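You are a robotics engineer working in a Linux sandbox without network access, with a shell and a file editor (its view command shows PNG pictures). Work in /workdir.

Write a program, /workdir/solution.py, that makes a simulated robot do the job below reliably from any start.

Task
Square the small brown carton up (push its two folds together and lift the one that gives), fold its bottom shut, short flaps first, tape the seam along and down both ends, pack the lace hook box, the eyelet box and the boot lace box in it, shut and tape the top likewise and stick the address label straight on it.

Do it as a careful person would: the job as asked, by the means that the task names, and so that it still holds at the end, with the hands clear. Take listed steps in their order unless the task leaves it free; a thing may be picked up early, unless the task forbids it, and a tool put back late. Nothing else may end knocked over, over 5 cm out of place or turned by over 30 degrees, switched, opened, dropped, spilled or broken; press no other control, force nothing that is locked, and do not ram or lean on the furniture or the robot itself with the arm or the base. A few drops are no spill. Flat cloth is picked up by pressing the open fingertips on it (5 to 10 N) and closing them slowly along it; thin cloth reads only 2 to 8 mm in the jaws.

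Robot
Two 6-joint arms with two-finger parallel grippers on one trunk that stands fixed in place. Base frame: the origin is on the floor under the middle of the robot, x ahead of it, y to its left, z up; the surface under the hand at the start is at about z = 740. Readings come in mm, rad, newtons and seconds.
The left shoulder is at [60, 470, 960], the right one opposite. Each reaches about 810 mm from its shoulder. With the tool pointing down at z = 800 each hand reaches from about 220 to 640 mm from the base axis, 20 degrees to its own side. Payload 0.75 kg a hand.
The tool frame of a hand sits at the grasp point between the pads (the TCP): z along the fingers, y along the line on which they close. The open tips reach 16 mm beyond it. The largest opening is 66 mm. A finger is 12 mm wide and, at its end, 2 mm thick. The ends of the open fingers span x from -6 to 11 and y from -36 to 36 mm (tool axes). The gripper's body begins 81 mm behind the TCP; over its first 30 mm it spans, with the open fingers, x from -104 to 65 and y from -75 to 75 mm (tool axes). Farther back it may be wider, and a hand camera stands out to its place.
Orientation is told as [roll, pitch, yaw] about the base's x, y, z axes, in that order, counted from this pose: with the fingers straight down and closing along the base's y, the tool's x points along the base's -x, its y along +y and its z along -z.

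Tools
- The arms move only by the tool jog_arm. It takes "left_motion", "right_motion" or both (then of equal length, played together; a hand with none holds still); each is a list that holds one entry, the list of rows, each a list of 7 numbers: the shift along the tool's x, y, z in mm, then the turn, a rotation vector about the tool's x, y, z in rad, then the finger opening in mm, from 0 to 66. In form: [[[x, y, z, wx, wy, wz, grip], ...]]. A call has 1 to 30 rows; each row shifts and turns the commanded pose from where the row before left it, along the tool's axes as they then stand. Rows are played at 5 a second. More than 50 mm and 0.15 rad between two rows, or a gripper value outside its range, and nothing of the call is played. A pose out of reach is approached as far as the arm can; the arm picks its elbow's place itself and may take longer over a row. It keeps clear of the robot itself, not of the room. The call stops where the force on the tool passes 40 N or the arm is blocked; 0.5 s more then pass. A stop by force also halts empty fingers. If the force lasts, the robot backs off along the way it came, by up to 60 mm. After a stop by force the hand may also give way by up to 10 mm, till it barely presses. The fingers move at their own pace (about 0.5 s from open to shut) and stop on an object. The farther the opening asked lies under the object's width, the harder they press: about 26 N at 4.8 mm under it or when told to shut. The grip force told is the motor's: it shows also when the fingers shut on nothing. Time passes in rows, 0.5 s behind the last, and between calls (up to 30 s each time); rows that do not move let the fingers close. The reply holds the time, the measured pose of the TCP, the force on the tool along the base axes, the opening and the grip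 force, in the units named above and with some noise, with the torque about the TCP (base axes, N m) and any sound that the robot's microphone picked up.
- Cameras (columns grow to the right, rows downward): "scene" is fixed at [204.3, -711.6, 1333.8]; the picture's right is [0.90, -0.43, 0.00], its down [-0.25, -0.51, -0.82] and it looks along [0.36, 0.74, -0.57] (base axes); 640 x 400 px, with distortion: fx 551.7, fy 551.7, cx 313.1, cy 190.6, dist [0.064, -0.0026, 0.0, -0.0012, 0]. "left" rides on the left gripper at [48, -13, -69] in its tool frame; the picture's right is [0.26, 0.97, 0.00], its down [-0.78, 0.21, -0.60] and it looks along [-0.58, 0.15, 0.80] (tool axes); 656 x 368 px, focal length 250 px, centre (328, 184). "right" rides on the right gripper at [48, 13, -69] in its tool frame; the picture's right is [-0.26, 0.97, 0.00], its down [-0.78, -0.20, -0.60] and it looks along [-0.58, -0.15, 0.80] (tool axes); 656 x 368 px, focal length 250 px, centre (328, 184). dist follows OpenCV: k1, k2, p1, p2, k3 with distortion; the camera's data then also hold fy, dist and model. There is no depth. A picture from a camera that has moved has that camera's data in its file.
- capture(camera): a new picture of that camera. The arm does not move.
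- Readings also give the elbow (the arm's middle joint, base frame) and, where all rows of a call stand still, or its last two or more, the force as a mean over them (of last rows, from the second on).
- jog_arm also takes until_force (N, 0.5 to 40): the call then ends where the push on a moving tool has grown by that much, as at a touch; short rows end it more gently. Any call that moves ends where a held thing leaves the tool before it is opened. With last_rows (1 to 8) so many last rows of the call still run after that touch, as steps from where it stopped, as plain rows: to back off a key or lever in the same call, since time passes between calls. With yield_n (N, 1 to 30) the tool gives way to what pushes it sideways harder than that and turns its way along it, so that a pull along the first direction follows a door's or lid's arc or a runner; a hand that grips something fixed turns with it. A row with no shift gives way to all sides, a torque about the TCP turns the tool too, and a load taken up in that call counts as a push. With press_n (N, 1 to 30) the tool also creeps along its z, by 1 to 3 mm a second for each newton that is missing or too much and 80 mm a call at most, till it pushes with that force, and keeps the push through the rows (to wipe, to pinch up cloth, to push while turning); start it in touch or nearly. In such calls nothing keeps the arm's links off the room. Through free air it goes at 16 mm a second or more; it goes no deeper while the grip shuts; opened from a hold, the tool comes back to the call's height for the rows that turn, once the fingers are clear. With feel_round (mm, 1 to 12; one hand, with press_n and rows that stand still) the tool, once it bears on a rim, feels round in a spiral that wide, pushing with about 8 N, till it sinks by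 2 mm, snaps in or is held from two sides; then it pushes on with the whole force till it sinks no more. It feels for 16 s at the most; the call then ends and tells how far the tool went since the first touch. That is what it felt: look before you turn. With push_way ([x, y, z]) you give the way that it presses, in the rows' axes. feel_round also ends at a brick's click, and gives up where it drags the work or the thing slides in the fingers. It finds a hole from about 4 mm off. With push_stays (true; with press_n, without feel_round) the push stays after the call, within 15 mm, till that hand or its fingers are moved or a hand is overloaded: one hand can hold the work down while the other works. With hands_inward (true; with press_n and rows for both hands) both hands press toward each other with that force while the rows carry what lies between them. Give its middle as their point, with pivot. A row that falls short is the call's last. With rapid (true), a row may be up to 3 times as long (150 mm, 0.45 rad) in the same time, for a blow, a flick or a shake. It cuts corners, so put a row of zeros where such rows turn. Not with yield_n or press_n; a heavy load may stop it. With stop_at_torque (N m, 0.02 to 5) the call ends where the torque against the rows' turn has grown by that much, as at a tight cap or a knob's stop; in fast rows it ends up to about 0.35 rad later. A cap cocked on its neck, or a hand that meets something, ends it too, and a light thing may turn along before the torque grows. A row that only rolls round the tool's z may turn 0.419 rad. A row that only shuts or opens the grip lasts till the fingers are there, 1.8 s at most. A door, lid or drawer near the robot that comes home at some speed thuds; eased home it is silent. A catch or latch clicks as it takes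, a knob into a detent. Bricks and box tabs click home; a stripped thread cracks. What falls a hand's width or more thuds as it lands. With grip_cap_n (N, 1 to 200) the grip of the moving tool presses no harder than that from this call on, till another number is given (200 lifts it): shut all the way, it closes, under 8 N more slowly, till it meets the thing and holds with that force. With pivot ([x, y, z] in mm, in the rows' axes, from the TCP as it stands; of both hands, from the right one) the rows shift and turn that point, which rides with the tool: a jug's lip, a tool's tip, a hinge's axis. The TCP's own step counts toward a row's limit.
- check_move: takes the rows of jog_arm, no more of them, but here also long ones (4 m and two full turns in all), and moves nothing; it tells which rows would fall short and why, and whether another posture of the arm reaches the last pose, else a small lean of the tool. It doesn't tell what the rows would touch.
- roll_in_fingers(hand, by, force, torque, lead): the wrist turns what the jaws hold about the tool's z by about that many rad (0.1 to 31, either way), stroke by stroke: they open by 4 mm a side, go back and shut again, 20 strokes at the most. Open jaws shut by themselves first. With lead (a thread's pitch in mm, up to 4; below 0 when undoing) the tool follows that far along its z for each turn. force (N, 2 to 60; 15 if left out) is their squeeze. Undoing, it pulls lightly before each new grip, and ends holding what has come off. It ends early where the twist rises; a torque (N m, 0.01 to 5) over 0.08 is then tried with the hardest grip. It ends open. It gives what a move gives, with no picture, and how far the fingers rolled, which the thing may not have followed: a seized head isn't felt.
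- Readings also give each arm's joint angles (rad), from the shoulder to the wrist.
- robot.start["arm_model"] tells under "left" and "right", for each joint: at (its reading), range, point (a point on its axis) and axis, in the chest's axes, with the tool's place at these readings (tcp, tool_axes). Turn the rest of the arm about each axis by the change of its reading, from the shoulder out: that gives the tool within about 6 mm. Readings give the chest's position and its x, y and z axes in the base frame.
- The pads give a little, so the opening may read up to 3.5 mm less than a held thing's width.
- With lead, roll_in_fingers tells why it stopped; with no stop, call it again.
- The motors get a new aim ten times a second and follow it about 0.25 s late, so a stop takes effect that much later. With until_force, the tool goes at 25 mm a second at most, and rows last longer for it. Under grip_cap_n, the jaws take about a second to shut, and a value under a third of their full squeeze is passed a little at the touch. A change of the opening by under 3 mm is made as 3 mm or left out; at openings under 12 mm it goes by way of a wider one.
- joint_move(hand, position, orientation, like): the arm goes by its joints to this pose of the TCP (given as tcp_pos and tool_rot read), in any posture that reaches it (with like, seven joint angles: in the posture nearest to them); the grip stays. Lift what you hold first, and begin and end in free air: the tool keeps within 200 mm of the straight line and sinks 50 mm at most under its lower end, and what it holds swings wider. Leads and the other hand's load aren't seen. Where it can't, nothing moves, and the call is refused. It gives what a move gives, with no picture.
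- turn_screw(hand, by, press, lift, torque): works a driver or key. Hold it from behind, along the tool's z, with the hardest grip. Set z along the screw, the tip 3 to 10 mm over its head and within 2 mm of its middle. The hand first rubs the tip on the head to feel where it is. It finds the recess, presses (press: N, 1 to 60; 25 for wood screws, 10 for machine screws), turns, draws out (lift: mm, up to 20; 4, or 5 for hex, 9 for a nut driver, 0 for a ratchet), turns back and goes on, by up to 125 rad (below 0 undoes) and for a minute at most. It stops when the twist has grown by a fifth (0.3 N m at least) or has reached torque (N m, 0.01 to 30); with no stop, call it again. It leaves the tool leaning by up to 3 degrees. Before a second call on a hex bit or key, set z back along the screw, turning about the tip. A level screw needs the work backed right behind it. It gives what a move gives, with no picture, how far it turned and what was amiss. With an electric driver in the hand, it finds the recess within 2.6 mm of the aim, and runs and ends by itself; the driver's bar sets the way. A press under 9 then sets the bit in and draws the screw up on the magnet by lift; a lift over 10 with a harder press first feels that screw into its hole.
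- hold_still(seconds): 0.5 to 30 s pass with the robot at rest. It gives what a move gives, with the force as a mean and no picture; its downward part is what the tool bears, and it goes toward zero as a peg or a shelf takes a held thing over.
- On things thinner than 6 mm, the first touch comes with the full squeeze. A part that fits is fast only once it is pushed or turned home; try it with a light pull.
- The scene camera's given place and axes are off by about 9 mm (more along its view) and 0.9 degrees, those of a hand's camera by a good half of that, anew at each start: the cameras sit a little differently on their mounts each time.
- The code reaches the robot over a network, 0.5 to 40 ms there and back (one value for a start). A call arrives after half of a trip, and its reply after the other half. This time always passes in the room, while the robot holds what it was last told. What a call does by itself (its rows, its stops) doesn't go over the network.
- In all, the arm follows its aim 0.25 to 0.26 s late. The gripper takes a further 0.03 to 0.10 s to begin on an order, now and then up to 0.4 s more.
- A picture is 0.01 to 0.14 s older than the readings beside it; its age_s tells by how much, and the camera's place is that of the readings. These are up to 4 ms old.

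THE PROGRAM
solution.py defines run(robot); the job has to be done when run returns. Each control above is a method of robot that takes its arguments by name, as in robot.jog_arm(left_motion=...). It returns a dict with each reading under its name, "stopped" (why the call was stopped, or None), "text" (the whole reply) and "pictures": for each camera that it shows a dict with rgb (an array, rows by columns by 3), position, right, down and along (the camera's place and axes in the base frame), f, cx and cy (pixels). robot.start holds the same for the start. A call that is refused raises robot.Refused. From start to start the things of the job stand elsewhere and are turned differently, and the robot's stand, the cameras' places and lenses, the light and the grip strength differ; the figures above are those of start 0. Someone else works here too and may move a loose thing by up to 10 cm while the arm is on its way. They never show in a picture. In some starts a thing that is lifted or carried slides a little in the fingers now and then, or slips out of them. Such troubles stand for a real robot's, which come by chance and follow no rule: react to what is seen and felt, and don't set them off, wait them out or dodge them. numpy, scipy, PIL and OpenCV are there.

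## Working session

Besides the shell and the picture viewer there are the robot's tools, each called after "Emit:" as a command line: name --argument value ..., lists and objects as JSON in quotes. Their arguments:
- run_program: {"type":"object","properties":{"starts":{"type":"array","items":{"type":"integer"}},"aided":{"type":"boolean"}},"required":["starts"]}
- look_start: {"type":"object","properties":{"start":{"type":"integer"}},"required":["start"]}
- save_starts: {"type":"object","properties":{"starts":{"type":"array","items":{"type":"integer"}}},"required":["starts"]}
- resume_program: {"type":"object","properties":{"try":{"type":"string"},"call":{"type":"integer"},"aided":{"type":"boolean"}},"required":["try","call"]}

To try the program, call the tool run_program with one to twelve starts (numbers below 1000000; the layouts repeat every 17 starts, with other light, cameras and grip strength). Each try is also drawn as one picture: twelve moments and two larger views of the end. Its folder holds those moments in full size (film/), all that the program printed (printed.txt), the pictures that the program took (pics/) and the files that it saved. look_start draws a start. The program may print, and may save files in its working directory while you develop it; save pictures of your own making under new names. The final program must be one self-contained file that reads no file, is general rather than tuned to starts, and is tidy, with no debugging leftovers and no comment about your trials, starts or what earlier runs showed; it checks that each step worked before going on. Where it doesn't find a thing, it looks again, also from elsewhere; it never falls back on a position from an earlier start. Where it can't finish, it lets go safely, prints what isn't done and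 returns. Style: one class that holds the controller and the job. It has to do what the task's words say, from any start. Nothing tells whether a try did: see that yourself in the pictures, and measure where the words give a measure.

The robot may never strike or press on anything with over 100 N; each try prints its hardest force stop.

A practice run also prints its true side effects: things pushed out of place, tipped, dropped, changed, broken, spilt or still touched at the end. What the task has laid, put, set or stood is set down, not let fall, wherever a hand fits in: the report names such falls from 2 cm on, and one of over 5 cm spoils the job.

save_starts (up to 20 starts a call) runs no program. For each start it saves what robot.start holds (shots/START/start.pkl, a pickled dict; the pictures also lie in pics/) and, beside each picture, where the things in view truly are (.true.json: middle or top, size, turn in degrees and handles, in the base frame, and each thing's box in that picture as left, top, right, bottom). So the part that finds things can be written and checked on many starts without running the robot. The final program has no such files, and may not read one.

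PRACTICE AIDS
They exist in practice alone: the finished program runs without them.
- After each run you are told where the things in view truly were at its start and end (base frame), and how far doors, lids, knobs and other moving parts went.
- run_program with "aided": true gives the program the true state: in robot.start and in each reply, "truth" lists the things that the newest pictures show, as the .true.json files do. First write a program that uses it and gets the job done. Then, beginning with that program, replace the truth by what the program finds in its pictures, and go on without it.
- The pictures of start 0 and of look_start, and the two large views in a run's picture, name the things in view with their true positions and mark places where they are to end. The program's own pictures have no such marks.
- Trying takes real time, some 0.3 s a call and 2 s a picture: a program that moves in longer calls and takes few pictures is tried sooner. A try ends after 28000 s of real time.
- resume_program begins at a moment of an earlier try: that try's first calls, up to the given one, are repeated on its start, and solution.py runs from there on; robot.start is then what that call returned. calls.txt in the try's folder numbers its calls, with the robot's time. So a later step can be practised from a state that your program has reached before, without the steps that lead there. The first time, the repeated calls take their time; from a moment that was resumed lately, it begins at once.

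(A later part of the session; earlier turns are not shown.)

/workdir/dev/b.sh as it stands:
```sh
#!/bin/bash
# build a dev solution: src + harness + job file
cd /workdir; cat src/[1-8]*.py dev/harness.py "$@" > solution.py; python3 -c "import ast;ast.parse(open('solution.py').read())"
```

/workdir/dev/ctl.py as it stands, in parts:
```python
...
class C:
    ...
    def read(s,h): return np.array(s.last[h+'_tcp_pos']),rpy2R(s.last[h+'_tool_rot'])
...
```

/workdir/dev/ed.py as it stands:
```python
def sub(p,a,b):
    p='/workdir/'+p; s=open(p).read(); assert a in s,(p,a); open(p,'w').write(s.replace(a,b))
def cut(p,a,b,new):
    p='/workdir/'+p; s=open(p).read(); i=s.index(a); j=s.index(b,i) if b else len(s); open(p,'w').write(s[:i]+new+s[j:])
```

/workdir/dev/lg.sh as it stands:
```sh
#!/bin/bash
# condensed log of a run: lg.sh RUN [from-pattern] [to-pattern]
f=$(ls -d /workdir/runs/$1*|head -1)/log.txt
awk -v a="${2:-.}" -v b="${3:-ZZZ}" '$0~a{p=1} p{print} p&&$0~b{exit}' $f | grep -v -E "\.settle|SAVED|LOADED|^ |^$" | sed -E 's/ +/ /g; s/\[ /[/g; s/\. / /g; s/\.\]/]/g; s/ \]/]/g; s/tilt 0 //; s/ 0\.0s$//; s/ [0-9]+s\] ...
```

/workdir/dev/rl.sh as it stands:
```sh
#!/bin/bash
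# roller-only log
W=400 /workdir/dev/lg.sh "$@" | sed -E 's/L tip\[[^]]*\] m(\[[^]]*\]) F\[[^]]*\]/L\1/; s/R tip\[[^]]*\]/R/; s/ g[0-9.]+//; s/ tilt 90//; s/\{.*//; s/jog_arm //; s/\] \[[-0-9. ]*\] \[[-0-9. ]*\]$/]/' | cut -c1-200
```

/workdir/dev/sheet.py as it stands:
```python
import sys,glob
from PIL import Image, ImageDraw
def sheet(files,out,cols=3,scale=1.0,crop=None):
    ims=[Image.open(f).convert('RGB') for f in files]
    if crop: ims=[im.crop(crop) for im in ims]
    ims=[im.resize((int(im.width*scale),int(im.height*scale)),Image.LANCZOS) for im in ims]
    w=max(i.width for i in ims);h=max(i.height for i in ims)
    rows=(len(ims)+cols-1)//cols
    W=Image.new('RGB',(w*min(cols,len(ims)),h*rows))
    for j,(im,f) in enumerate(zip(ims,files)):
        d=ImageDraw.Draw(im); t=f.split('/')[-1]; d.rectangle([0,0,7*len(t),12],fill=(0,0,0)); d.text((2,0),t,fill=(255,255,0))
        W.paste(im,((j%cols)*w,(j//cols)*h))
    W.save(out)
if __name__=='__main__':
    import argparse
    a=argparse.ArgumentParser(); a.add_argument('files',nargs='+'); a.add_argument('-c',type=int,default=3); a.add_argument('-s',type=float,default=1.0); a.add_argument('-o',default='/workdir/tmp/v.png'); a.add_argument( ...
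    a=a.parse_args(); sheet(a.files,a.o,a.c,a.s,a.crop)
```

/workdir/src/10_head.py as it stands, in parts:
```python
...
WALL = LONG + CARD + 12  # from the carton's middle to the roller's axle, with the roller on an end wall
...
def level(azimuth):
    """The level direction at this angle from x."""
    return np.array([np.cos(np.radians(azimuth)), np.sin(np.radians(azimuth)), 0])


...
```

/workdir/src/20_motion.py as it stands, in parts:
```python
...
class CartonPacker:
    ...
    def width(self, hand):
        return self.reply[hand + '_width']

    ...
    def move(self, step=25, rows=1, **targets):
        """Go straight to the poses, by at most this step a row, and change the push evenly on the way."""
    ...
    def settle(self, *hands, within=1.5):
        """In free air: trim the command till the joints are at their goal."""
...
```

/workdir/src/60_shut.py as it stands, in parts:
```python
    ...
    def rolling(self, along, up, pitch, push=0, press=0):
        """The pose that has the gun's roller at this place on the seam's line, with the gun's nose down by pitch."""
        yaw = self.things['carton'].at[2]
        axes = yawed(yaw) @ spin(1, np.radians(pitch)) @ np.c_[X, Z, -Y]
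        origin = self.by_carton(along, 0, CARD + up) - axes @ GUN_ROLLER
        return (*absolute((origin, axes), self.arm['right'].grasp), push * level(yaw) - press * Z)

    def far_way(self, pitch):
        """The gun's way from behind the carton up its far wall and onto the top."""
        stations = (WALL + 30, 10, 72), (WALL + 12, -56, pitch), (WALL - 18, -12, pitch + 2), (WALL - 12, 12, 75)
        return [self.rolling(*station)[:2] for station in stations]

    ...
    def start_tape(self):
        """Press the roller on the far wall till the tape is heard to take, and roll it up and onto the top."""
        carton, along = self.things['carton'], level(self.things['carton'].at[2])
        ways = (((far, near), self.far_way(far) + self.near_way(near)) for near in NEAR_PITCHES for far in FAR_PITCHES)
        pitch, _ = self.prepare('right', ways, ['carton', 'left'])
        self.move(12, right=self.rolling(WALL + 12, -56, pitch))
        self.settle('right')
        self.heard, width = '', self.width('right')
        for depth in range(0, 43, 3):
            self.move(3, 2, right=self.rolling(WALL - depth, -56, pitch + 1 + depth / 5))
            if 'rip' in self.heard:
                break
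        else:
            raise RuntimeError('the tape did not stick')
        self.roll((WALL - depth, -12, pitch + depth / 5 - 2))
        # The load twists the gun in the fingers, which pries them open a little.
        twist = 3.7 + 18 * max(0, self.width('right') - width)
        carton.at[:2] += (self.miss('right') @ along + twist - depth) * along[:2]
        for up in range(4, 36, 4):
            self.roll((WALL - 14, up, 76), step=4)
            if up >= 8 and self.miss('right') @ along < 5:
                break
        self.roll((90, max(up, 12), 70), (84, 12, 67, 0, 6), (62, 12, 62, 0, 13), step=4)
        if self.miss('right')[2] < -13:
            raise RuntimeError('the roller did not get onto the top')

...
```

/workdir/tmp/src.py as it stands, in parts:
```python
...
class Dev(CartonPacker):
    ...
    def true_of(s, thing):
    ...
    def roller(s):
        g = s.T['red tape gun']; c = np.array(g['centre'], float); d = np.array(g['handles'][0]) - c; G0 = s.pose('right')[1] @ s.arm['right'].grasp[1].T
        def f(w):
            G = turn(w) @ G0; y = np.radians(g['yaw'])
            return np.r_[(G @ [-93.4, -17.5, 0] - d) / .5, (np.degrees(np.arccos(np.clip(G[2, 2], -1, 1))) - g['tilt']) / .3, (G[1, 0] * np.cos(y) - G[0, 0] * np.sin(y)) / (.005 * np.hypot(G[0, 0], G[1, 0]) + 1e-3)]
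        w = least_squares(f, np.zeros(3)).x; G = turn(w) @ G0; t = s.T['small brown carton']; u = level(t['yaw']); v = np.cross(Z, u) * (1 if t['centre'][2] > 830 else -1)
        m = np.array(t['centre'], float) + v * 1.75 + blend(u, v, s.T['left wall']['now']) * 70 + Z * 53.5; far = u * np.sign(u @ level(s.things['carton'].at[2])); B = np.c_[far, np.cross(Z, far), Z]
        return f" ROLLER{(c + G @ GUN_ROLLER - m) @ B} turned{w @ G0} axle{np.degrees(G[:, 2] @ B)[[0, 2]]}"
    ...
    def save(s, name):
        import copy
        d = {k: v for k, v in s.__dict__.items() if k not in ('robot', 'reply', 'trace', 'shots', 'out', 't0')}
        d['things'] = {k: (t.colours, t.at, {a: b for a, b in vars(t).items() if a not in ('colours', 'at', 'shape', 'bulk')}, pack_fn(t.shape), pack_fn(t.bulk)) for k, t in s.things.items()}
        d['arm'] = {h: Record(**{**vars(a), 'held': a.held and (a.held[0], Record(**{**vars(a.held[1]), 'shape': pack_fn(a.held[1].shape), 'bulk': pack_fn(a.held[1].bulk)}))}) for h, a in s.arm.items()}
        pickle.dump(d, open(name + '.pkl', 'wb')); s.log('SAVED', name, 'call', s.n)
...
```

View /workdir/tmp/v.png

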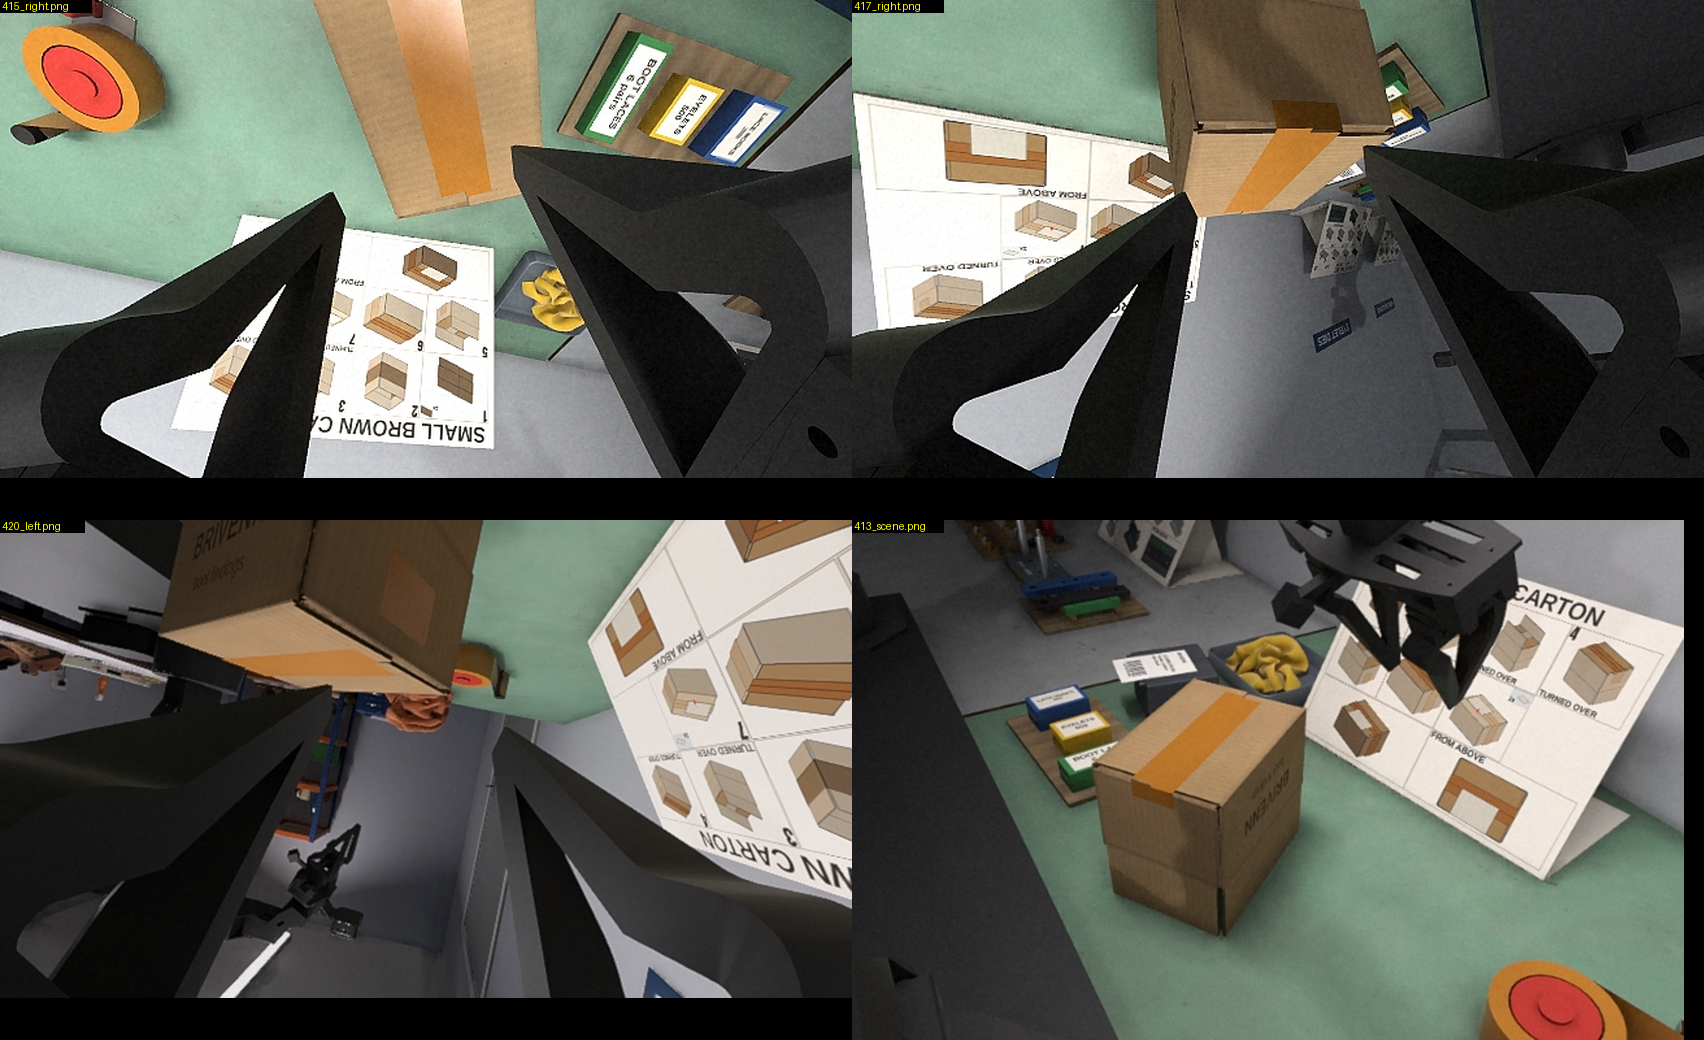

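```bash
cd /workdir && dev/rl.sh 079 302 340 | cut -c1-150; ls runs/044_start5 runs/045_start5; cat dev/e21.py | head -60
```

```text
[302] ===== run1
[303] .run_tape:1365 L[0 3.2 2.1] R m[-1.4 -0.3 0.9] F[2 1 3] w21.7 ROLLER[128.1 3.2 -53.7] turned[-0.2 0.5 0.3] axle[1.2 -0.3] 
[307] .run_tape:1369 L[0 3.2 2.1] R m[-0.2 -0.3 -2] F[24 15 4] w21.7 ROLLER[115.9 2.9 -56.6] turned[-0.3 0.5 0.4] axle[0.9 -0.8] 
[308] .run_tape:1369 L[0.1 3.2 2.1] R m[-2.2 -2.5 -3] F[4 3 -11] w21.8 ROLLER[116.6 2.1 -55.9] turned[0.3 0.6 1.5] axle[-0 -1] 
[309] .run_tape:1369 L[0.1 3.2 2.1] R m[-4.1 -4.6 -3.1] F[24 15 3] w22.0 ROLLER[115 1.9 -54.1] turned[1.1 0.6 2.4] axle[-0.9 -1] TRUE [369.5 -184.8 86
[310] .run_tape:1369 L[0 3.2 2.2] R m[-5.1 -5.4 -3.6] F[24 15 3] w22.4 ROLLER[114.4 2.4 -53.6] turned[1.1 0.6 4.1] axle[-1.2 -1] TRUE [369.5 -185.8 86
[311] .run_tape:1369 L[0.1 3.3 2.9] R m[-5.1 -3.4 -3.2] F[25 15 3] w22.6 ROLLER[115 -0.1 -52] turned[1.1 0.6 5.5] axle[-2.2 -1.2] TRUE [367.6 -185.1 8
[312] !! [heard: rip]
[312] .run_tape:1369 L[0.5 3.3 2.6] R m[-7.5 -4.5 -4.2] F[25 14 2] w22.6 ROLLER[114.6 -0.3 -50.8] turned[0.1 0.6 5.3] axle[-1.7 -1.1] TRUE [359.6 -190
[313] !! [heard: rip, rip]
[313] .run_tape:1374 L[0.4 3.4 2.3] R m[-11.3 -7.6 -6.1] F[14 9 -3] w22.5 ROLLER[114.3 -1.1 -17.1] turned[1.1 0.5 5.3] axle[-3 -1.2] TRUE [348.6 -197.
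[314] .run_tape:1376 L[0.2 3.3 2.2] R m[4 1.7 1.9] F[16 9 6] w22.5 ROLLER[104.1 -1.2 8.3] turned[-0.2 0.6 4.7] axle[0 -0.9] 
[315] .run_tape:1376 L[-1.2 2.7 2.2] R m[2.7 1.5 2.6] F[-5 -3 -12] w21.9 ROLLER[94 -0.9 11.3] turned[0.5 0.4 2.2] axle[-0.8 -0.9] 
[316] .run_tape:1379 L[-15.2 -2.5 2.2] R m[7.2 5 0.1] F[18 12 2] w21.8 ROLLER[85.9 0.1 13.5] turned[0.7 0.5 2] axle[-0.5 -1] 
[317] .run_tape:1379 L[-18.8 -3.4 2.3] R m[5.6 3.3 -1.5] F[16 12 5] w22.5 ROLLER[88.7 1.3 15.2] turned[2.6 0.6 5.2] axle[-2.4 -1.9] 
[318] .run_tape:1379 L[-44.4 -11.7 1.7] R m[5.8 7.4 -0.9] F[19 18 9] w22.7 ROLLER[69.3 3.3 18] turned[1.5 0.6 5.3] axle[-1.2 -2] 
[319] !! [heard: rip]
[319] .run_tape:1383 L[-6.4 -1.6 -6.1] R m[0.2 -4.8 -6.8] F[8 6 7] w22.5 ROLLER[66.1 -3.2 10.9] turned[2.2 0.9 5.2] axle[-5.7 -1.9] TRUE [342.7 -204.1
[320] .run_tape:1383 L[-0.7 -0.6 -0] R m[-0.3 -5.1 -6.9] F[7 5 7] w22.5 ROLLER[64.9 -4 10.8] turned[2.7 0.7 4.9] axle[-6.2 -2] TRUE [341.7 -204.1 861]
[321] .run_tape:1383 L[-2.9 0.4 0.5] R m[-0.4 -5.3 -6.8] F[6 4 6] w22.5 ROLLER[64.9 -4 10.8] turned[2.7 0.7 4.9] axle[-6.2 -2] 
[322] .run_tape:1383 L[-0.4 0.4 -0.7] R m[-0.5 -5.4 -6.9] F[6 5 7] w22.5 ROLLER[64.9 -4 10.8] turned[2.7 0.7 4.9] axle[-6.2 -2] 
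[323] .run_tape:1384 L[0.5 1.2 2.4] R m[-1 -5.5 -7.1] F[7 5 6] w22.5 ROLLER[64.7 -5.6 10.7] turned[1.2 0.5 5] axle[-4.9 -1.1] TRUE [341.7 -204.1 861] 
[324] !! [heard: rip, rip, rip]
[324] .run_tape:1385 L[0.3 1 2.3] R m[-2.7 -6.4 -9.4] F[6 5 9] w22.5 ROLLER[-20.4 -1.8 10.3] turned[1.4 0.6 5] axle[-4.6 -1.1] TRUE [340.7 -202.1 861]
runs/044_start5:
b.pkl
c.pkl
calls.txt
film
film.png
log.pkl
pics
pics.pkl
printed.txt
solution.py

runs/045_start5:
a.pkl
b.pkl
calls.txt
film
film.png
log.pkl
pics
pics.pkl
printed.txt
solution.py
def job(robot,box):
    s=C(robot,state='/workdir/runs/043_start5/a.pkl'); box.append(s)
    loadgrasp(s); s.at['right']=GR.T@(ROLLER-GP); b=Up(s); m=b.u; B=np.c_[b.u,b.v,Z]
    def at(a,z,f,fu=0,fz=0): return (*atroller(b.P(a,0,3.5+z),att(m,f)),b.u*fu-Z*fz)
    def look(t):
        s.cap('scene'); c,G=gtrue(s); n=Up(s)
        print(t,s.n,'roller',B.T@(c+G@ROLLER-n.P(0,0,3.5)),'axis',np.degrees(B.T@G[:,2])[[0,2]],'phi',round(np.degrees(np.arcsin(-G[2,0]))),'e',B.T@(s.pose('right')[0]-s.aim('right')[0]),'F',B.T@s.last['right_force'],'box',B.T@(n.c-b.c),round(s.T['front bottom flap']['now']),round(s.T['back bottom flap']['now']))
    p,R=s.aim('left'); s.move(left=(p+Z*15+b.u*10,R),step=10); s.move(left=(p+Z*20+b.u*10-b.v*70,R)); s.move(left=twotips(b,40,-70,25,40,0)); look('left up')
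    s.move(left=twotips(b,0,-55,20,35,0),step=15); s.move(left=(*twotips(b,0,-55,0,35,0),-Z*10),step=6); look('side'); s.cap('left')
    s.move(right=at(20,12,55,0,20),step=8); look('top'); s.cap('left'); s.move(right=at(92,12,46,0,20),step=8); look('end'); s.cap('left'); s.save('b')
    s.move(right=at(95,12,46),least=3); s.move(right=at(122,12,42),step=6); s.move(right=at(122,-8,42),step=6); s.move(right=at(115.5,-12,42,-10),least=3); look('corner')
    s.move(right=at(115.5,-50,42,-10),step=6); look('down'); s.cap('left'); s.save('c'); print([k for k in s.T if 'flap' not in k])
```

```bash
cd /workdir && cut -c1-220 runs/044_start5/printed.txt | head -60; cut -c1-220 runs/045_start5/printed.txt | head -30
```

```text
left up 203 roller [-68.7   0.1  10.7] axis [ 1.8 -1. ] phi 58 e [ 5.9  0.9 -5.5] F [-9.7 -0.5 10.2] box [-0.2  1.4  0. ] 90 90
side 206 roller [-68.2   0.9  10.7] axis [ 1.8 -1. ] phi 58 e [ 6.2  1.  -5.7] F [-7.9 -0.8  8.9] box [-0.8  0.6  0. ] 90 90
  !! 208 ['heard: rip, rip, rip']
top 209 roller [15.9  5.1 10.8] axis [ 2.4 -1. ] phi 51 e [ 8.2  2.3 -7.5] F [-7.8 -2.3  7.2] box [-0.8  0.6  0. ] 90 90
  !! 211 ['heard: rip, rip']
end 212 roller [92.3  7.2  9.9] axis [ 2.1 -0. ] phi 42 e [10.6 -0.1 -9.8] F [-5.4 -0.4  9.7] box [-0.2  1.4  0. ] 90 90
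SAVED b call 213
corner 218 roller [116.2   6.3 -10.1] axis [-0.7  3. ] phi 42 e [ 0.  -4.5  2.4] F [ 2.2 -6.3 -0.6] box [-0.8  0.6  0. ] 90 90
  !! 219 ['heard: rip']
down 220 roller [117.6   3.4 -48.8] axis [-1.8  3. ] phi 43 e [-2.  -4.   2.6] F [2.3 2.7 2.7] box [-2.9  1.2  0. ] 90 90
SAVED c call 221
['small brown carton', 'lace hook box', 'inside', 'eyelet box', 'boot lace box', 'address label', 'back wall', 'left wall', 'right wall', 'red tape gun', 'goods board', 'label feeder', 'carton leaflet', 'orange t-shirt']
  !! 222 ['heard: snap']
50 223 roller [119.4   1.8 -50.7] axis [-1.   0.9] phi 51 e [ 0.7 -2.5  5.7] F [14.2 -1.7 -8.1] box [0. 0. 0.] 90 90
58 225 roller [121.8   1.9 -50.2] axis [-1.7  1. ] phi 60 e [ 1.  -1.6  6.7] F [ 11.6   1.  -10.8] box [-0.8  0.6  0. ] 90 90
66 227 roller [125.8   3.5 -47.6] axis [-0.6  0.8] phi 68 e [ 0.8 -1.5  8.7] F [ 10.5  -1.2 -10. ] box [-3.5  0.4  0. ] 90 90
74 229 roller [128.2   4.2 -44.1] axis [-1.2  0.9] phi 76 e [ 1.7 -1.  12. ] F [14.5  0.1 -5.1] box [-6.3 -0.1  0. ] 90 90
SAVED a call 229
down 231 roller [144.3  -2.2 -56.9] axis [1.6 0.1] phi 77 e [ 7.6 -4.8 15.1] F [ 4.   1.6 15. ] box [-6.3 -0.1  0. ] 90 90
away 233 roller [170.2   0.  -58.6] axis [-1.7 -0.1] phi 73 e [ 4.3 -2.4  5.1] F [-9.  -1.5  0.4] box [-6.3 -0.1  0. ] 90 90
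up 235 roller [175.2  -1.1  38.5] axis [-1.2  0. ] phi 63 e [ 9.8 -3.8  2.9] F [-3.5 -3.  -9.9] box [-6.3 -0.1  0. ] 90 90
SAVED b call 235
```

```bash
cd /workdir && ls runs/079_start5/pics | tail -5; ls runs/079_start5/film runs/046_start5/pics | tail -30; cut -c1-200 runs/042_start5/printed.txt | head -30; cut -c1-200 runs/043_start5/printed.txt | head -30
```

```text
342_right.json
342_right.png
307_scene.json
307_scene.png
309_scene.json
309_scene.png
311_scene.json
311_scene.png
313_scene.json
313_scene.png
315_scene.json
315_scene.png
317_scene.json
317_scene.png
319_scene.json
319_scene.png
323_scene.json
323_scene.png

runs/079_start5/film:
00_611s.png
01_611s.png
02_644s.png
03_644s.png
04_644s.png
05_644s.png
06_680s.png
07_680s.png
08_680s.png
09_680s.png
10_680s.png
11_680s.png
in hand [-70.  -17.6  -3. ] [ 1.3 -5.3  0.1]
off 188 roller [-130.1   -0.1  -46.7] axis [-0.2 -0.1] phi 80 e [0.7 0.7 1.1] F [-3.4  1.  -8.8] box [0. 0. 0.] 90 90
  !! 189 ['heard: rip']
press 191 roller [-117.     1.6  -50.4] axis [2.7 0. ] phi 80 e [ 4.9 -0.6 -2.7] F [-25.4   1.    0. ] box [ 7.9 -2.5  0. ] 90 90
  !! 192 ['heard: rip, rip']
up 193 roller [-114.     0.9   -0.3] axis [0.4 0.1] phi 78 e [ 7.8 -2.6 -0.2] F [-5.4  0.3 -9.3] box [ 7.9 -2.5  0. ] 90 90
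SAVED a call 193
  !! 194 ['heard: rip']
corner 195 roller [-115.7   13.4  -20.6] axis [0.4 1. ] phi 68 e [ -3.2   5.7 -31.5] F [-21.6  -0.7   1.4] box [ 7.9 -2.5  1. ] 90 90
top 197 roller [-111.7   16.1  -10.1] axis [-2.1  3. ] phi 58 e [ -2.    6.4 -23.1] F [-27.2  -1.    1.4] box [33.4 -0.4  4. ] 90 90
SAVED b call 197
lift 199 roller [-100.4    3.2   51.6] axis [ 0.5 -0.1] phi 63 e [-0.6  2.2 -5.5] F [ -0.3   0.7 -11.3] box [38.4  1.4  0. ] 90 90
over 196 roller [-97.9  -1.4  21.3] axis [-0.5 -0.1] phi 69 e [ 1.9 -1.9  4.7] F [-16.8   0.4   4.2] box [0. 0. 0.] 90 90
  !! 198 ['heard: rip']
top 199 roller [-70.    0.4  11.5] axis [ 1.5 -1. ] phi 59 e [ 3.4  0.1 -4.6] F [-14.9  -1.9   9.2] box [0. 0. 0.] 90 90
SAVED a call 199
left up 201 roller [-72.7  -1.2  14.1] axis [ 2.6 -1.9] phi 57 e [ 4.4 -0.1 -3. ] F [-12.5  -0.9   8.9] box [0. 0. 0.] 90 90
  !! 202 ['stopped in row 3 (left hand): the force on the tool passed its limit at 40 N (the readings are from after the stop); the commanded pose is now the measured one']
ERR STOPPED stopped in row 3 (left hand): the force on the tool passed its limit at 40 N (the readings are from after the stop); the commanded pose is now the measured one
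```

```bash
cd /workdir && python3 - <<'EOF'
from PIL import Image
im=Image.open('runs/079_start5/film.png'); print(im.size)
import glob
for f in sorted(glob.glob('runs/079_start5/film/*'))[-1:]+sorted(glob.glob('runs/082_start5/film/*'))[-1:]: print(f, Image.open(f).size)
EOF
python3 dev/sheet.py runs/079_start5/film/11_680s.png runs/079_start5/pics/323_scene.png runs/046_start5/film/11*.png runs/082_start5/film/11*.png -c 2 -s 1.2
```

```text
(1280, 1000)
runs/079_start5/film/11_680s.png (640, 400)
runs/082_start5/film/11_748s.png (640, 400)Traceback (most recent call last):
  File "/workdir/dev/sheet.py", line 17, in <module>
    a=a.parse_args(); sheet(a.files,a.o,a.c,a.s,a.crop)
                      ~~~~~^^^^^^^^^^^^^^^^^^^^^^^^^^^^
  File "/workdir/dev/sheet.py", line 4, in sheet
    ims=[Image.open(f).convert('RGB') for f in files]
         ~~~~~~~~~~^^^
    fp = builtins.open(filename, "rb")
FileNotFoundError: [Errno 2] No such file or directory: 'runs/079_start5/pics/323_scene.png'
```

View /workdir/tmp/v.png

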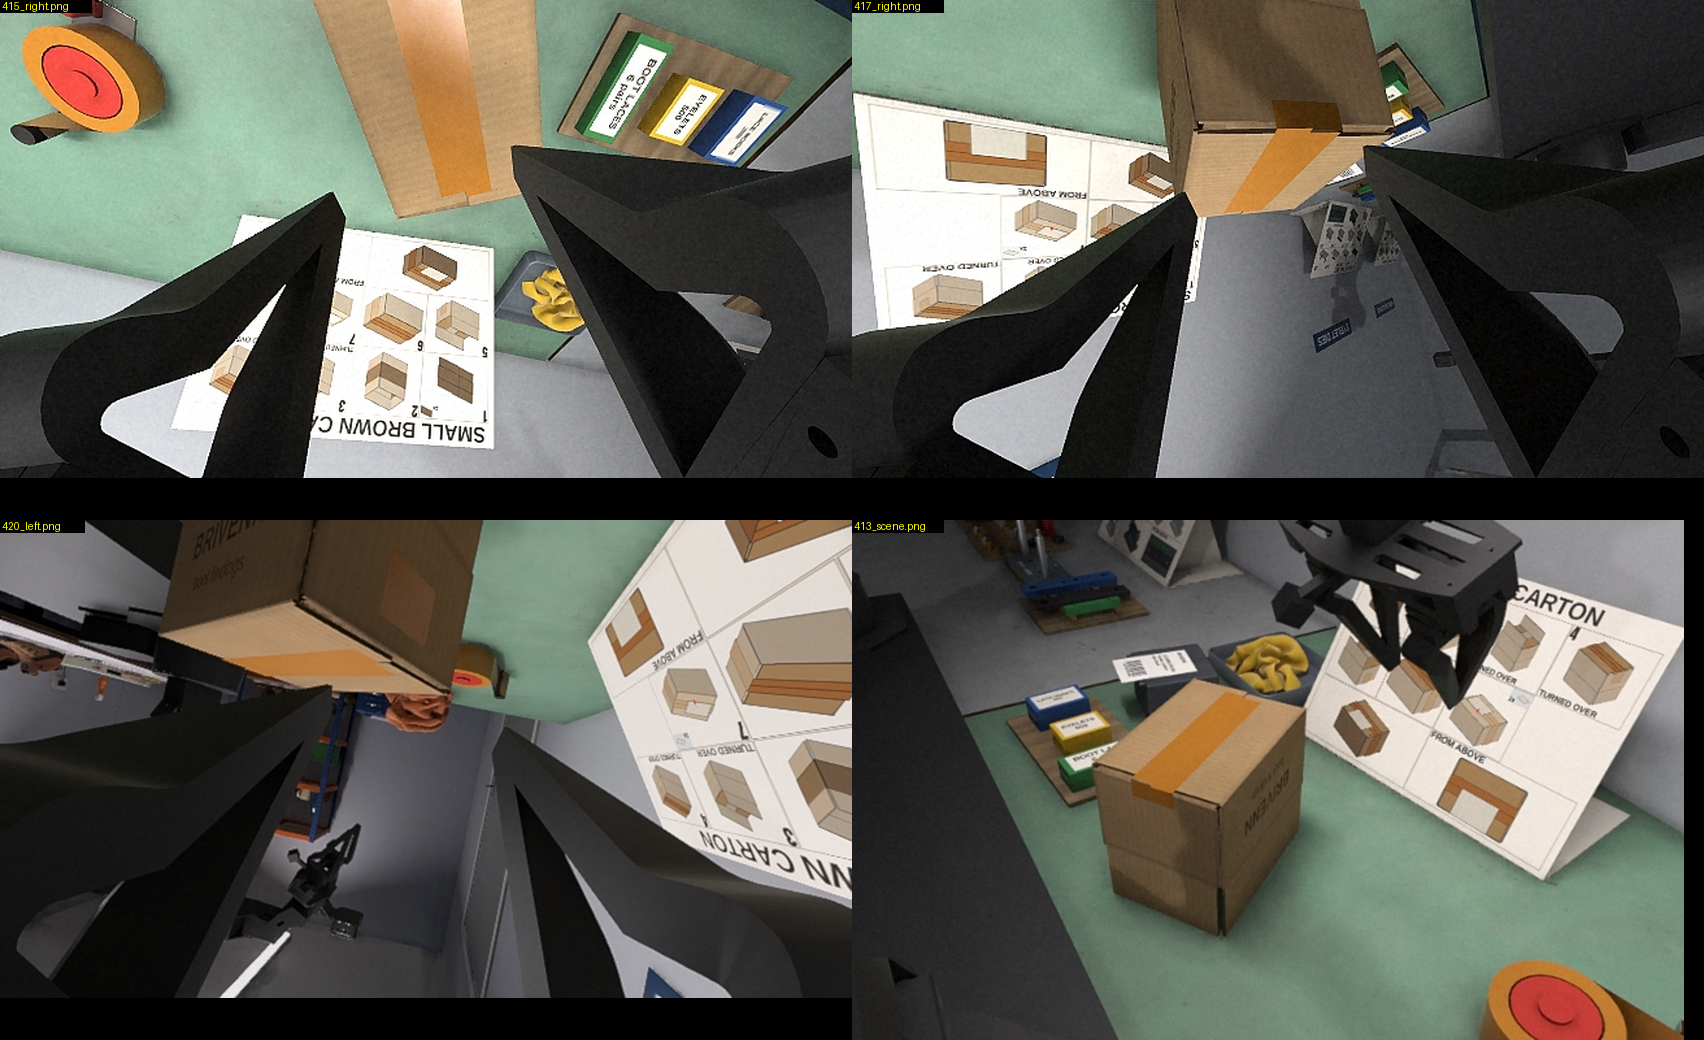

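```bash
cd /workdir && python3 - <<'EOF'
from PIL import Image
a=Image.open('runs/079_start5/film.png').crop((0,600,1280,1000)); b=Image.open('runs/046_start5/film.png').crop((0,600,1280,1000))
o=Image.new('RGB',(1280,800)); o.paste(a,(0,0)); o.paste(b,(0,400)); o.save('tmp/v.png')
EOF
```

```text
(no output)
```

View /workdir/tmp/v.png

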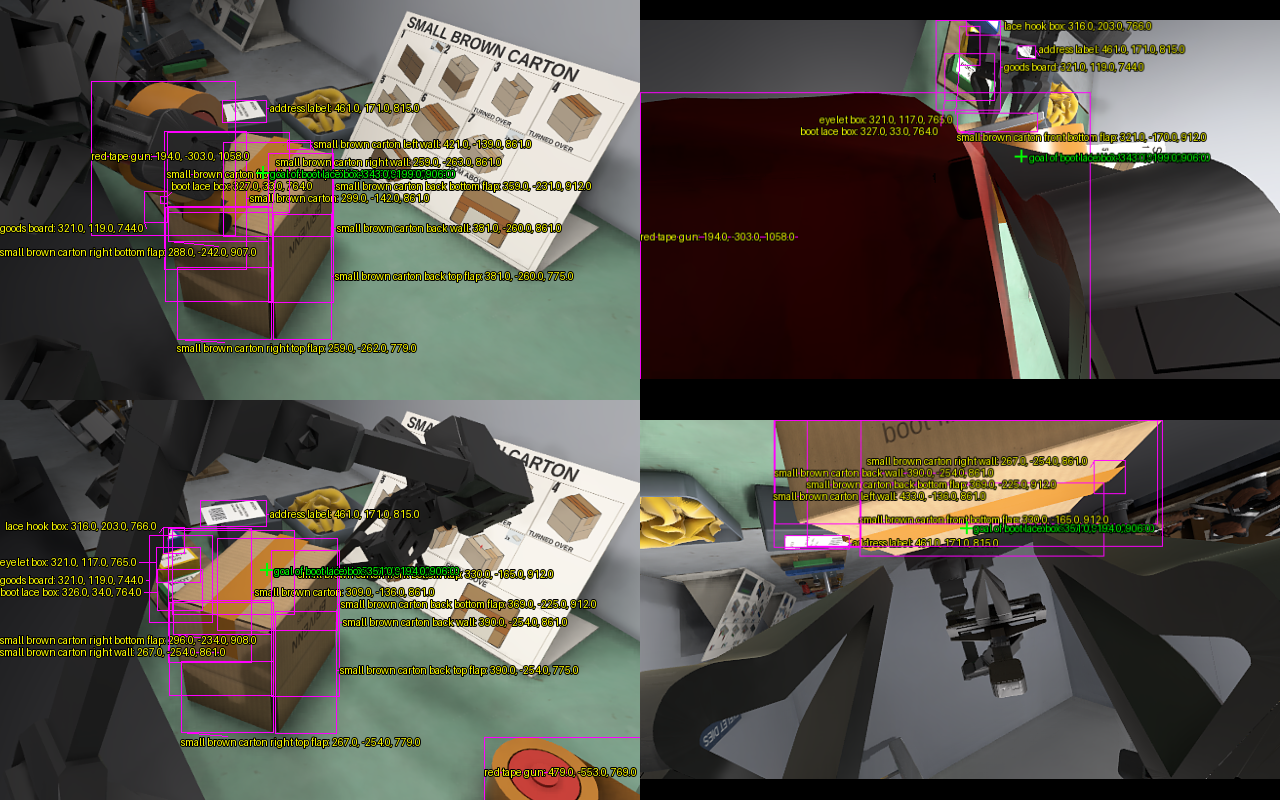

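```bash
cd /workdir && python3 - <<'EOF'
exec(open('/workdir/dev/ed.py').read())
p='src/60_shut.py'
sub(p,"(WALL + 12, -56, pitch), (WALL - 18, -12, pitch + 2)","(WALL + 12, -47, pitch), (WALL - 18, -12, pitch + 2)")
sub(p,"self.move(12, right=self.rolling(WALL + 12, -56, pitch))","self.move(12, right=self.rolling(WALL + 12, -47, pitch))")
sub(p,"self.rolling(WALL - depth, -56, pitch + 1 + depth / 5)","self.rolling(WALL - depth, depth / 4 - 48, pitch + 1 + depth / 5)")
EOF
cat > dev/j5.py <<'EOF'
def go(s, tag, *st, step=4, rows=3):
    s.heard = ''; s.move(step, rows, right=s.rolling(*st))
    import re
    print(tag, re.search(r'ROLLER(\[.*?\])', s.roller()).group(1), 'tw', s.roller().split('turned')[1].split(']')[0].split()[-1], 'w', s.width('right'), s.heard.replace('heard: ', '').upper(), end=' | ', file=s.res); return s.heard
def trial(s, zl, uf, p, extra=4, mode=0):
    print('\nTRIAL', zl, uf, p, extra, mode, file=s.res); pitch = 80; c = s.things['carton']; along = level(c.at[2])
    s.move(right=s.rolling(WALL + 30, 30, 72)); s.move(12, right=s.rolling(WALL + 12, -47, pitch)); s.settle('right'); w = s.width('right'); s.heard = ''
    for depth in range(6, 43, 3):
        s.move(3, 2, right=s.rolling(WALL - depth, depth / 4 - 48, pitch + 1 + depth / 5))
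        if 'rip' in s.heard: break
    print('depth', depth, end=' ', file=s.res); depth += extra
    go(s, 'wall', WALL - depth, -25, pitch + depth / 5 - 1, step=6); go(s, 'wall', WALL - depth, zl, pitch + depth / 5 - 2)
    if mode == 0:
        go(s, 'off', WALL + 3, zl, 78); go(s, 'up', WALL + 3, 17, 74, step=8); go(s, 'over', uf, 17, p, step=8)
    else:
        for z, d in ((0, 0), (4, 3), (7, 6), (10, 8)): go(s, 'c', WALL - depth - d, z, 80 - z / 2)
    go(s, 'down', uf, 12, p, 0, 13); go(s, 'on', uf - 8, 12, p, 0, 13)
    for z in (12, 60, 100, 140): 
        if 'snap' in go(s, 'lift', uf + z / 4, z, 60, step=15): break
    print(s.true_of(c)[:40], file=s.res)
def exp(s):
    s.res = open('res.txt', 'w', buffering=1)
    for a in ((-12, 85, 67), (-12, 85, 58), (-2, 85, 67), (-22, 95, 62), (-6, 92, 68, 4, 1)): trial(s, *a)
def steps(s): return [('gun1', None), ('exp', lambda: exp(s))]
EOF
dev/b.sh dev/j3.py dev/j5.py
```

```text
(no output)
```

Emit:
resume_program --try "079_start5" --call 302 --aided true

```text
start 5: the program ran to its end; ended at 756 s after 93 calls; force stops 0; side effects: findings back bottom is still touched; findings front bottom is still touched; tape gun is still touched; picture: runs/083_start5/film.png
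truly, at the start (base frame, mm): small brown carton middle [405.0, -157.0, 742.0], turned -93.0 degrees; lace hook box middle [316.0, 203.0, 766.0], turned -86.0 degrees; small brown carton inside top [361.0, -155.0, 813.0], turned -93.0 degrees; eyelet box middle [321.0, 117.0, 765.0], turned -86.0 degrees; boot lace box middle [327.0, 33.0, 764.0], turned -86.0 degrees; address label middle [461.0, 171.0, 815.0], turned -101.0 degrees; small brown carton back wall middle [398.0, -297.0, 751.0], turned to 178.0 degrees (shut 90.0, open 0.0); small brown carton left wall middle [407.0, -127.0, 748.0], turned to 2.0 degrees (shut 90.0, open 0.0); small brown carton left bottom flap middle [325.0, -122.0, 748.0], turned to 0.0 degrees (shut 90.0, open 0.0); small brown carton front bottom flap middle [319.0, -152.0, 742.0], turned to 0.0 degrees (shut 90.0, open 0.0); small brown carton back bottom flap middle [312.0, -292.0, 751.0], turned to 0.0 degrees (shut 90.0, open 0.0); small brown carton right wall middle [396.0, -327.0, 744.0], turned to 2.0 degrees (shut 90.0, open 0.0); small brown carton right bottom flap middle [314.0, -322.0, 744.0], turned to -0.0 degrees (shut 90.0, open 0.0); small brown carton left top flap middle [489.0, -131.0, 748.0], turned to 0.0 degrees (shut 90.0, open 0.0); small brown carton front top flap middle [492.0, -162.0, 742.0], turned to 0.0 degrees (shut 90.0, open 0.0); small brown carton back top flap middle [484.0, -301.0, 751.0], turned to 0.0 degrees (shut 90.0, open 0.0)
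truly, at the end (base frame, mm): small brown carton middle [325.0, -124.0, 861.0], turned -144.0 degrees; lace hook box middle [316.0, 203.0, 766.0], turned -86.0 degrees; small brown carton inside top [367.0, -182.0, 906.0], turned -144.0 degrees; eyelet box middle [321.0, 117.0, 765.0], turned -86.0 degrees; boot lace box middle [327.0, 33.0, 764.0], turned -86.0 degrees; address label middle [461.0, 171.0, 815.0], turned -101.0 degrees; small brown carton right bottom flap middle [312.0, -224.0, 907.0], turned to 92.0 degrees (shut 90.0, open 0.0); small brown carton front bottom flap middle [346.0, -153.0, 912.0], turned to 90.4 degrees (shut 90.0, open 0.0); small brown carton back bottom flap middle [384.0, -215.0, 912.0], turned to 90.4 degrees (shut 90.0, open 0.0); small brown carton right wall middle [282.0, -244.0, 861.0], turned to 87.4 degrees (shut 90.0, open 0.0); red tape gun middle [448.0, -132.0, 1154.0], turned 36.0 degrees; small brown carton back wall middle [404.0, -244.0, 861.0], turned to 92.6 degrees (shut 90.0, open 0.0); small brown carton right top flap middle [282.0, -243.0, 779.0], turned to -0.0 degrees (shut 90.0, open 0.0); small brown carton back top flap middle [404.0, -243.0, 775.0], turned to 1.0 degrees (shut 90.0, open 0.0); goods board middle [321.0, 119.0, 744.0], turned -86.0 degrees; carton leaflet middle [741.0, -184.0, 873.0], turned -81.0 degrees
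truly, parts that move: small brown carton back wall turns from 90 (shut) to 0 (open) degrees: 178 at the start, 92.5 to 178 on the way, 92.6 at the end; small brown carton left wall turns from 90 (shut) to 0 (open) degrees: 2 at the start, 2 to 2 on the way, 2 at the end; small brown carton left bottom flap turns from 90 (shut) to 0 (open) degrees: 0 at the start, 0 to 0 on the way, 0 at the end; small brown carton front bottom flap turns from 90 (shut) to 0 (open) degrees: 0 at the start, 0 to 90.4 on the way, 90.4 at the end; small brown carton back bottom flap turns from 90 (shut) to 0 (open) degrees: 0 at the start, 0 to 90.4 on the way, 90.4 at the end; small brown carton right wall turns from 90 (shut) to 0 (open) degrees: 2 at the start, 2 to 87.5 on the way, 87.4 at the end; small brown carton right bottom flap turns from 90 (shut) to 0 (open) degrees: -0 at the start, -0 to 92.1 on the way, 92 at the end; small brown carton left top flap turns from 90 (shut) to 0 (open) degrees: 0 at the start, 0 to 0 on the way, 0 at the end
EXC D', name, 'call', s.n)
    ~~~~~~~~~~~^^^^^^^^^^^^^^^^^^^^^^^^^^^^^^
TypeError: cannot pickle 'TextIOWrapper' instances
```

```bash
cd /workdir && sed -E 's/ +/ /g; s/\[ /[/g' runs/083_start5/res.txt; grep -A8 EXC runs/083_start5/log.txt | tail -4
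```

```text
TRIAL -12 85 67 4 0
depth 15 wall [116.5 1.3 -25.4] tw 4. w 22.2 RIP | wall [116.8 2.3 -12.7] tw 4. w 22.3 | off [119.7 5.8 -15.4] tw 0.7 w 21.7 | up [122.8 4.5 14.5] tw 1.1 w 21.7 | over [91.2 4.9 16.6] tw 1.1 w 21.7 | down [86.6 4.4 10.5] tw 0.7 w 21.7 RIP | on [80. 1.2 10.6] tw 1. w 21.7 | lift [89.2 4.9 11.4] tw 0. w 21.7 | lift [102.3 1.4 60.7] tw 0.3 w 21.7 | lift [111.9 2.4 100.9] tw 0.6 w 21.7 SNAP | TRUE [369.5 -184.8 861. ] -147.0 tilt 

TRIAL -12 85 58 4 0
depth 15 wall [114.5 3.2 -23.4] tw 3.3 w 22.2 | wall [114.4 2.1 -7.7] tw 3.2 w 22.2 | off [120.2 2.2 -11.7] tw 0.7 w 21.7 | up [121.4 1.2 16.4] tw 0.7 w 21.7 | over [88.2 2.2 17.3] tw 0.6 w 21.7 | down [84.9 0.2 10.3] tw 1. w 21.7 RIP | on [82.8 -0.2 11. ] tw 2.1 w 21.9 | lift [88.6 -2.6 12.1] tw 0.3 w 21.7 | lift [101.5 0. 61. ] tw 0.2 w 21.7 | lift [109.6 2.9 99.9] tw -0.2 w 21.7 SNAP | TRUE [369.5 -184.8 861. ] -147.0 tilt 

TRIAL -2 85 67 4 0
depth 18 wall [116.8 6.6 -31.3] tw 4.5 w 22.3 RIP | wall [114.7 7.6 -2.7] tw 4.3 w 22.3 | off [121.9 5.6 -8.5] tw 0.5 w 21.7 | up [123.6 5.6 10.5] tw 0.9 w 21.7 | over [91.2 4.9 13.6] tw 0.8 w 21.7 | down [89. 5.7 10.7] tw 0.8 w 21.7 RIP | on [83.7 2.9 10.8] tw 1.3 w 21.7 RIP | lift [95.1 4.7 11.1] tw 0.7 w 21.7 | lift [105.5 3.5 56.9] tw 0.3 w 21.7 | lift [114.4 2.9 97.9] tw 0.2 w 21.7 SNAP | TRUE [369.5 -185.8 861. ] -147.0 tilt 

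TRIAL -22 95 62 4 0
depth 18 wall [116.6 2.1 -35.2] tw 4.2 w 22.3 RIP | wall [116.1 5.8 -29.5] tw 4.3 w 22.3 | off [122.5 6.4 -30.5] tw 0.7 w 21.7 | up [127.6 5.8 7.4] tw 1.6 w 21.7 | over [100.5 6.3 11.8] tw 0.2 w 21.7 | down [103.6 5.6 10.4] tw 1.4 w 21.7 RIP | on [111.6 3. 3. ] tw 5.5 w 22.6 | lift [107.9 5.7 8.2] tw 1.1 w 21.8 | lift [116. 4.1 54.9] tw 0.1 w 21.7 | lift [126.9 4.8 95.1] tw 0.4 w 21.7 SNAP | TRUE [369.5 -185.8 861. ] -147.0 tilt 

TRIAL -6 92 68 4 1
depth 18 wall [116.3 5.7 -36.3] tw 4.6 w 22.3 RIP | wall [116.3 7.7 -17.7] tw 4.6 w 22.3 | c [116.7 6.4 -10.2] tw 4.6 w 22.3 | c [116.6 3.5 -4.6] tw 4.6 w 22.3 | c [111.5 4.8 3.3] tw 4.5 w 22.3 | c [109.4 5.2 5.3] tw 4.4 w 22.3 | down [115.4 0.5 -5.7] tw 5.4 w 22.6 RIP | on [113.4 -9.8 -13.8] tw 5.4 w 22.6 | lift [107.8 -3.5 6.2] tw 1. w 21.8 | lift [115.4 -3.5 51. ] tw 0.4 w 21.7 | lift [125.1 -6.1 90.9] tw 0.6 w 21.7 SNAP | TRUE [364.7 -183.8 861. ] -144.0 tilt 
    s.stage = name; s.log('=====', name); fn(); s.wait(0.5); s.save('/workdir/tmp/ck/' + key(s.reply) + '_' + name)
                                                             ~~~~~~^^^^^^^^^^^^^^^^^^^^^^^^^^^^^^^^^^^^^^^^^^^^^^^^
  File "solution.py", line 1727, in save
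    pickle.dump(d, open(name + '.pkl', 'wb')); s.log('SAVED', name, 'call', s.n)
```

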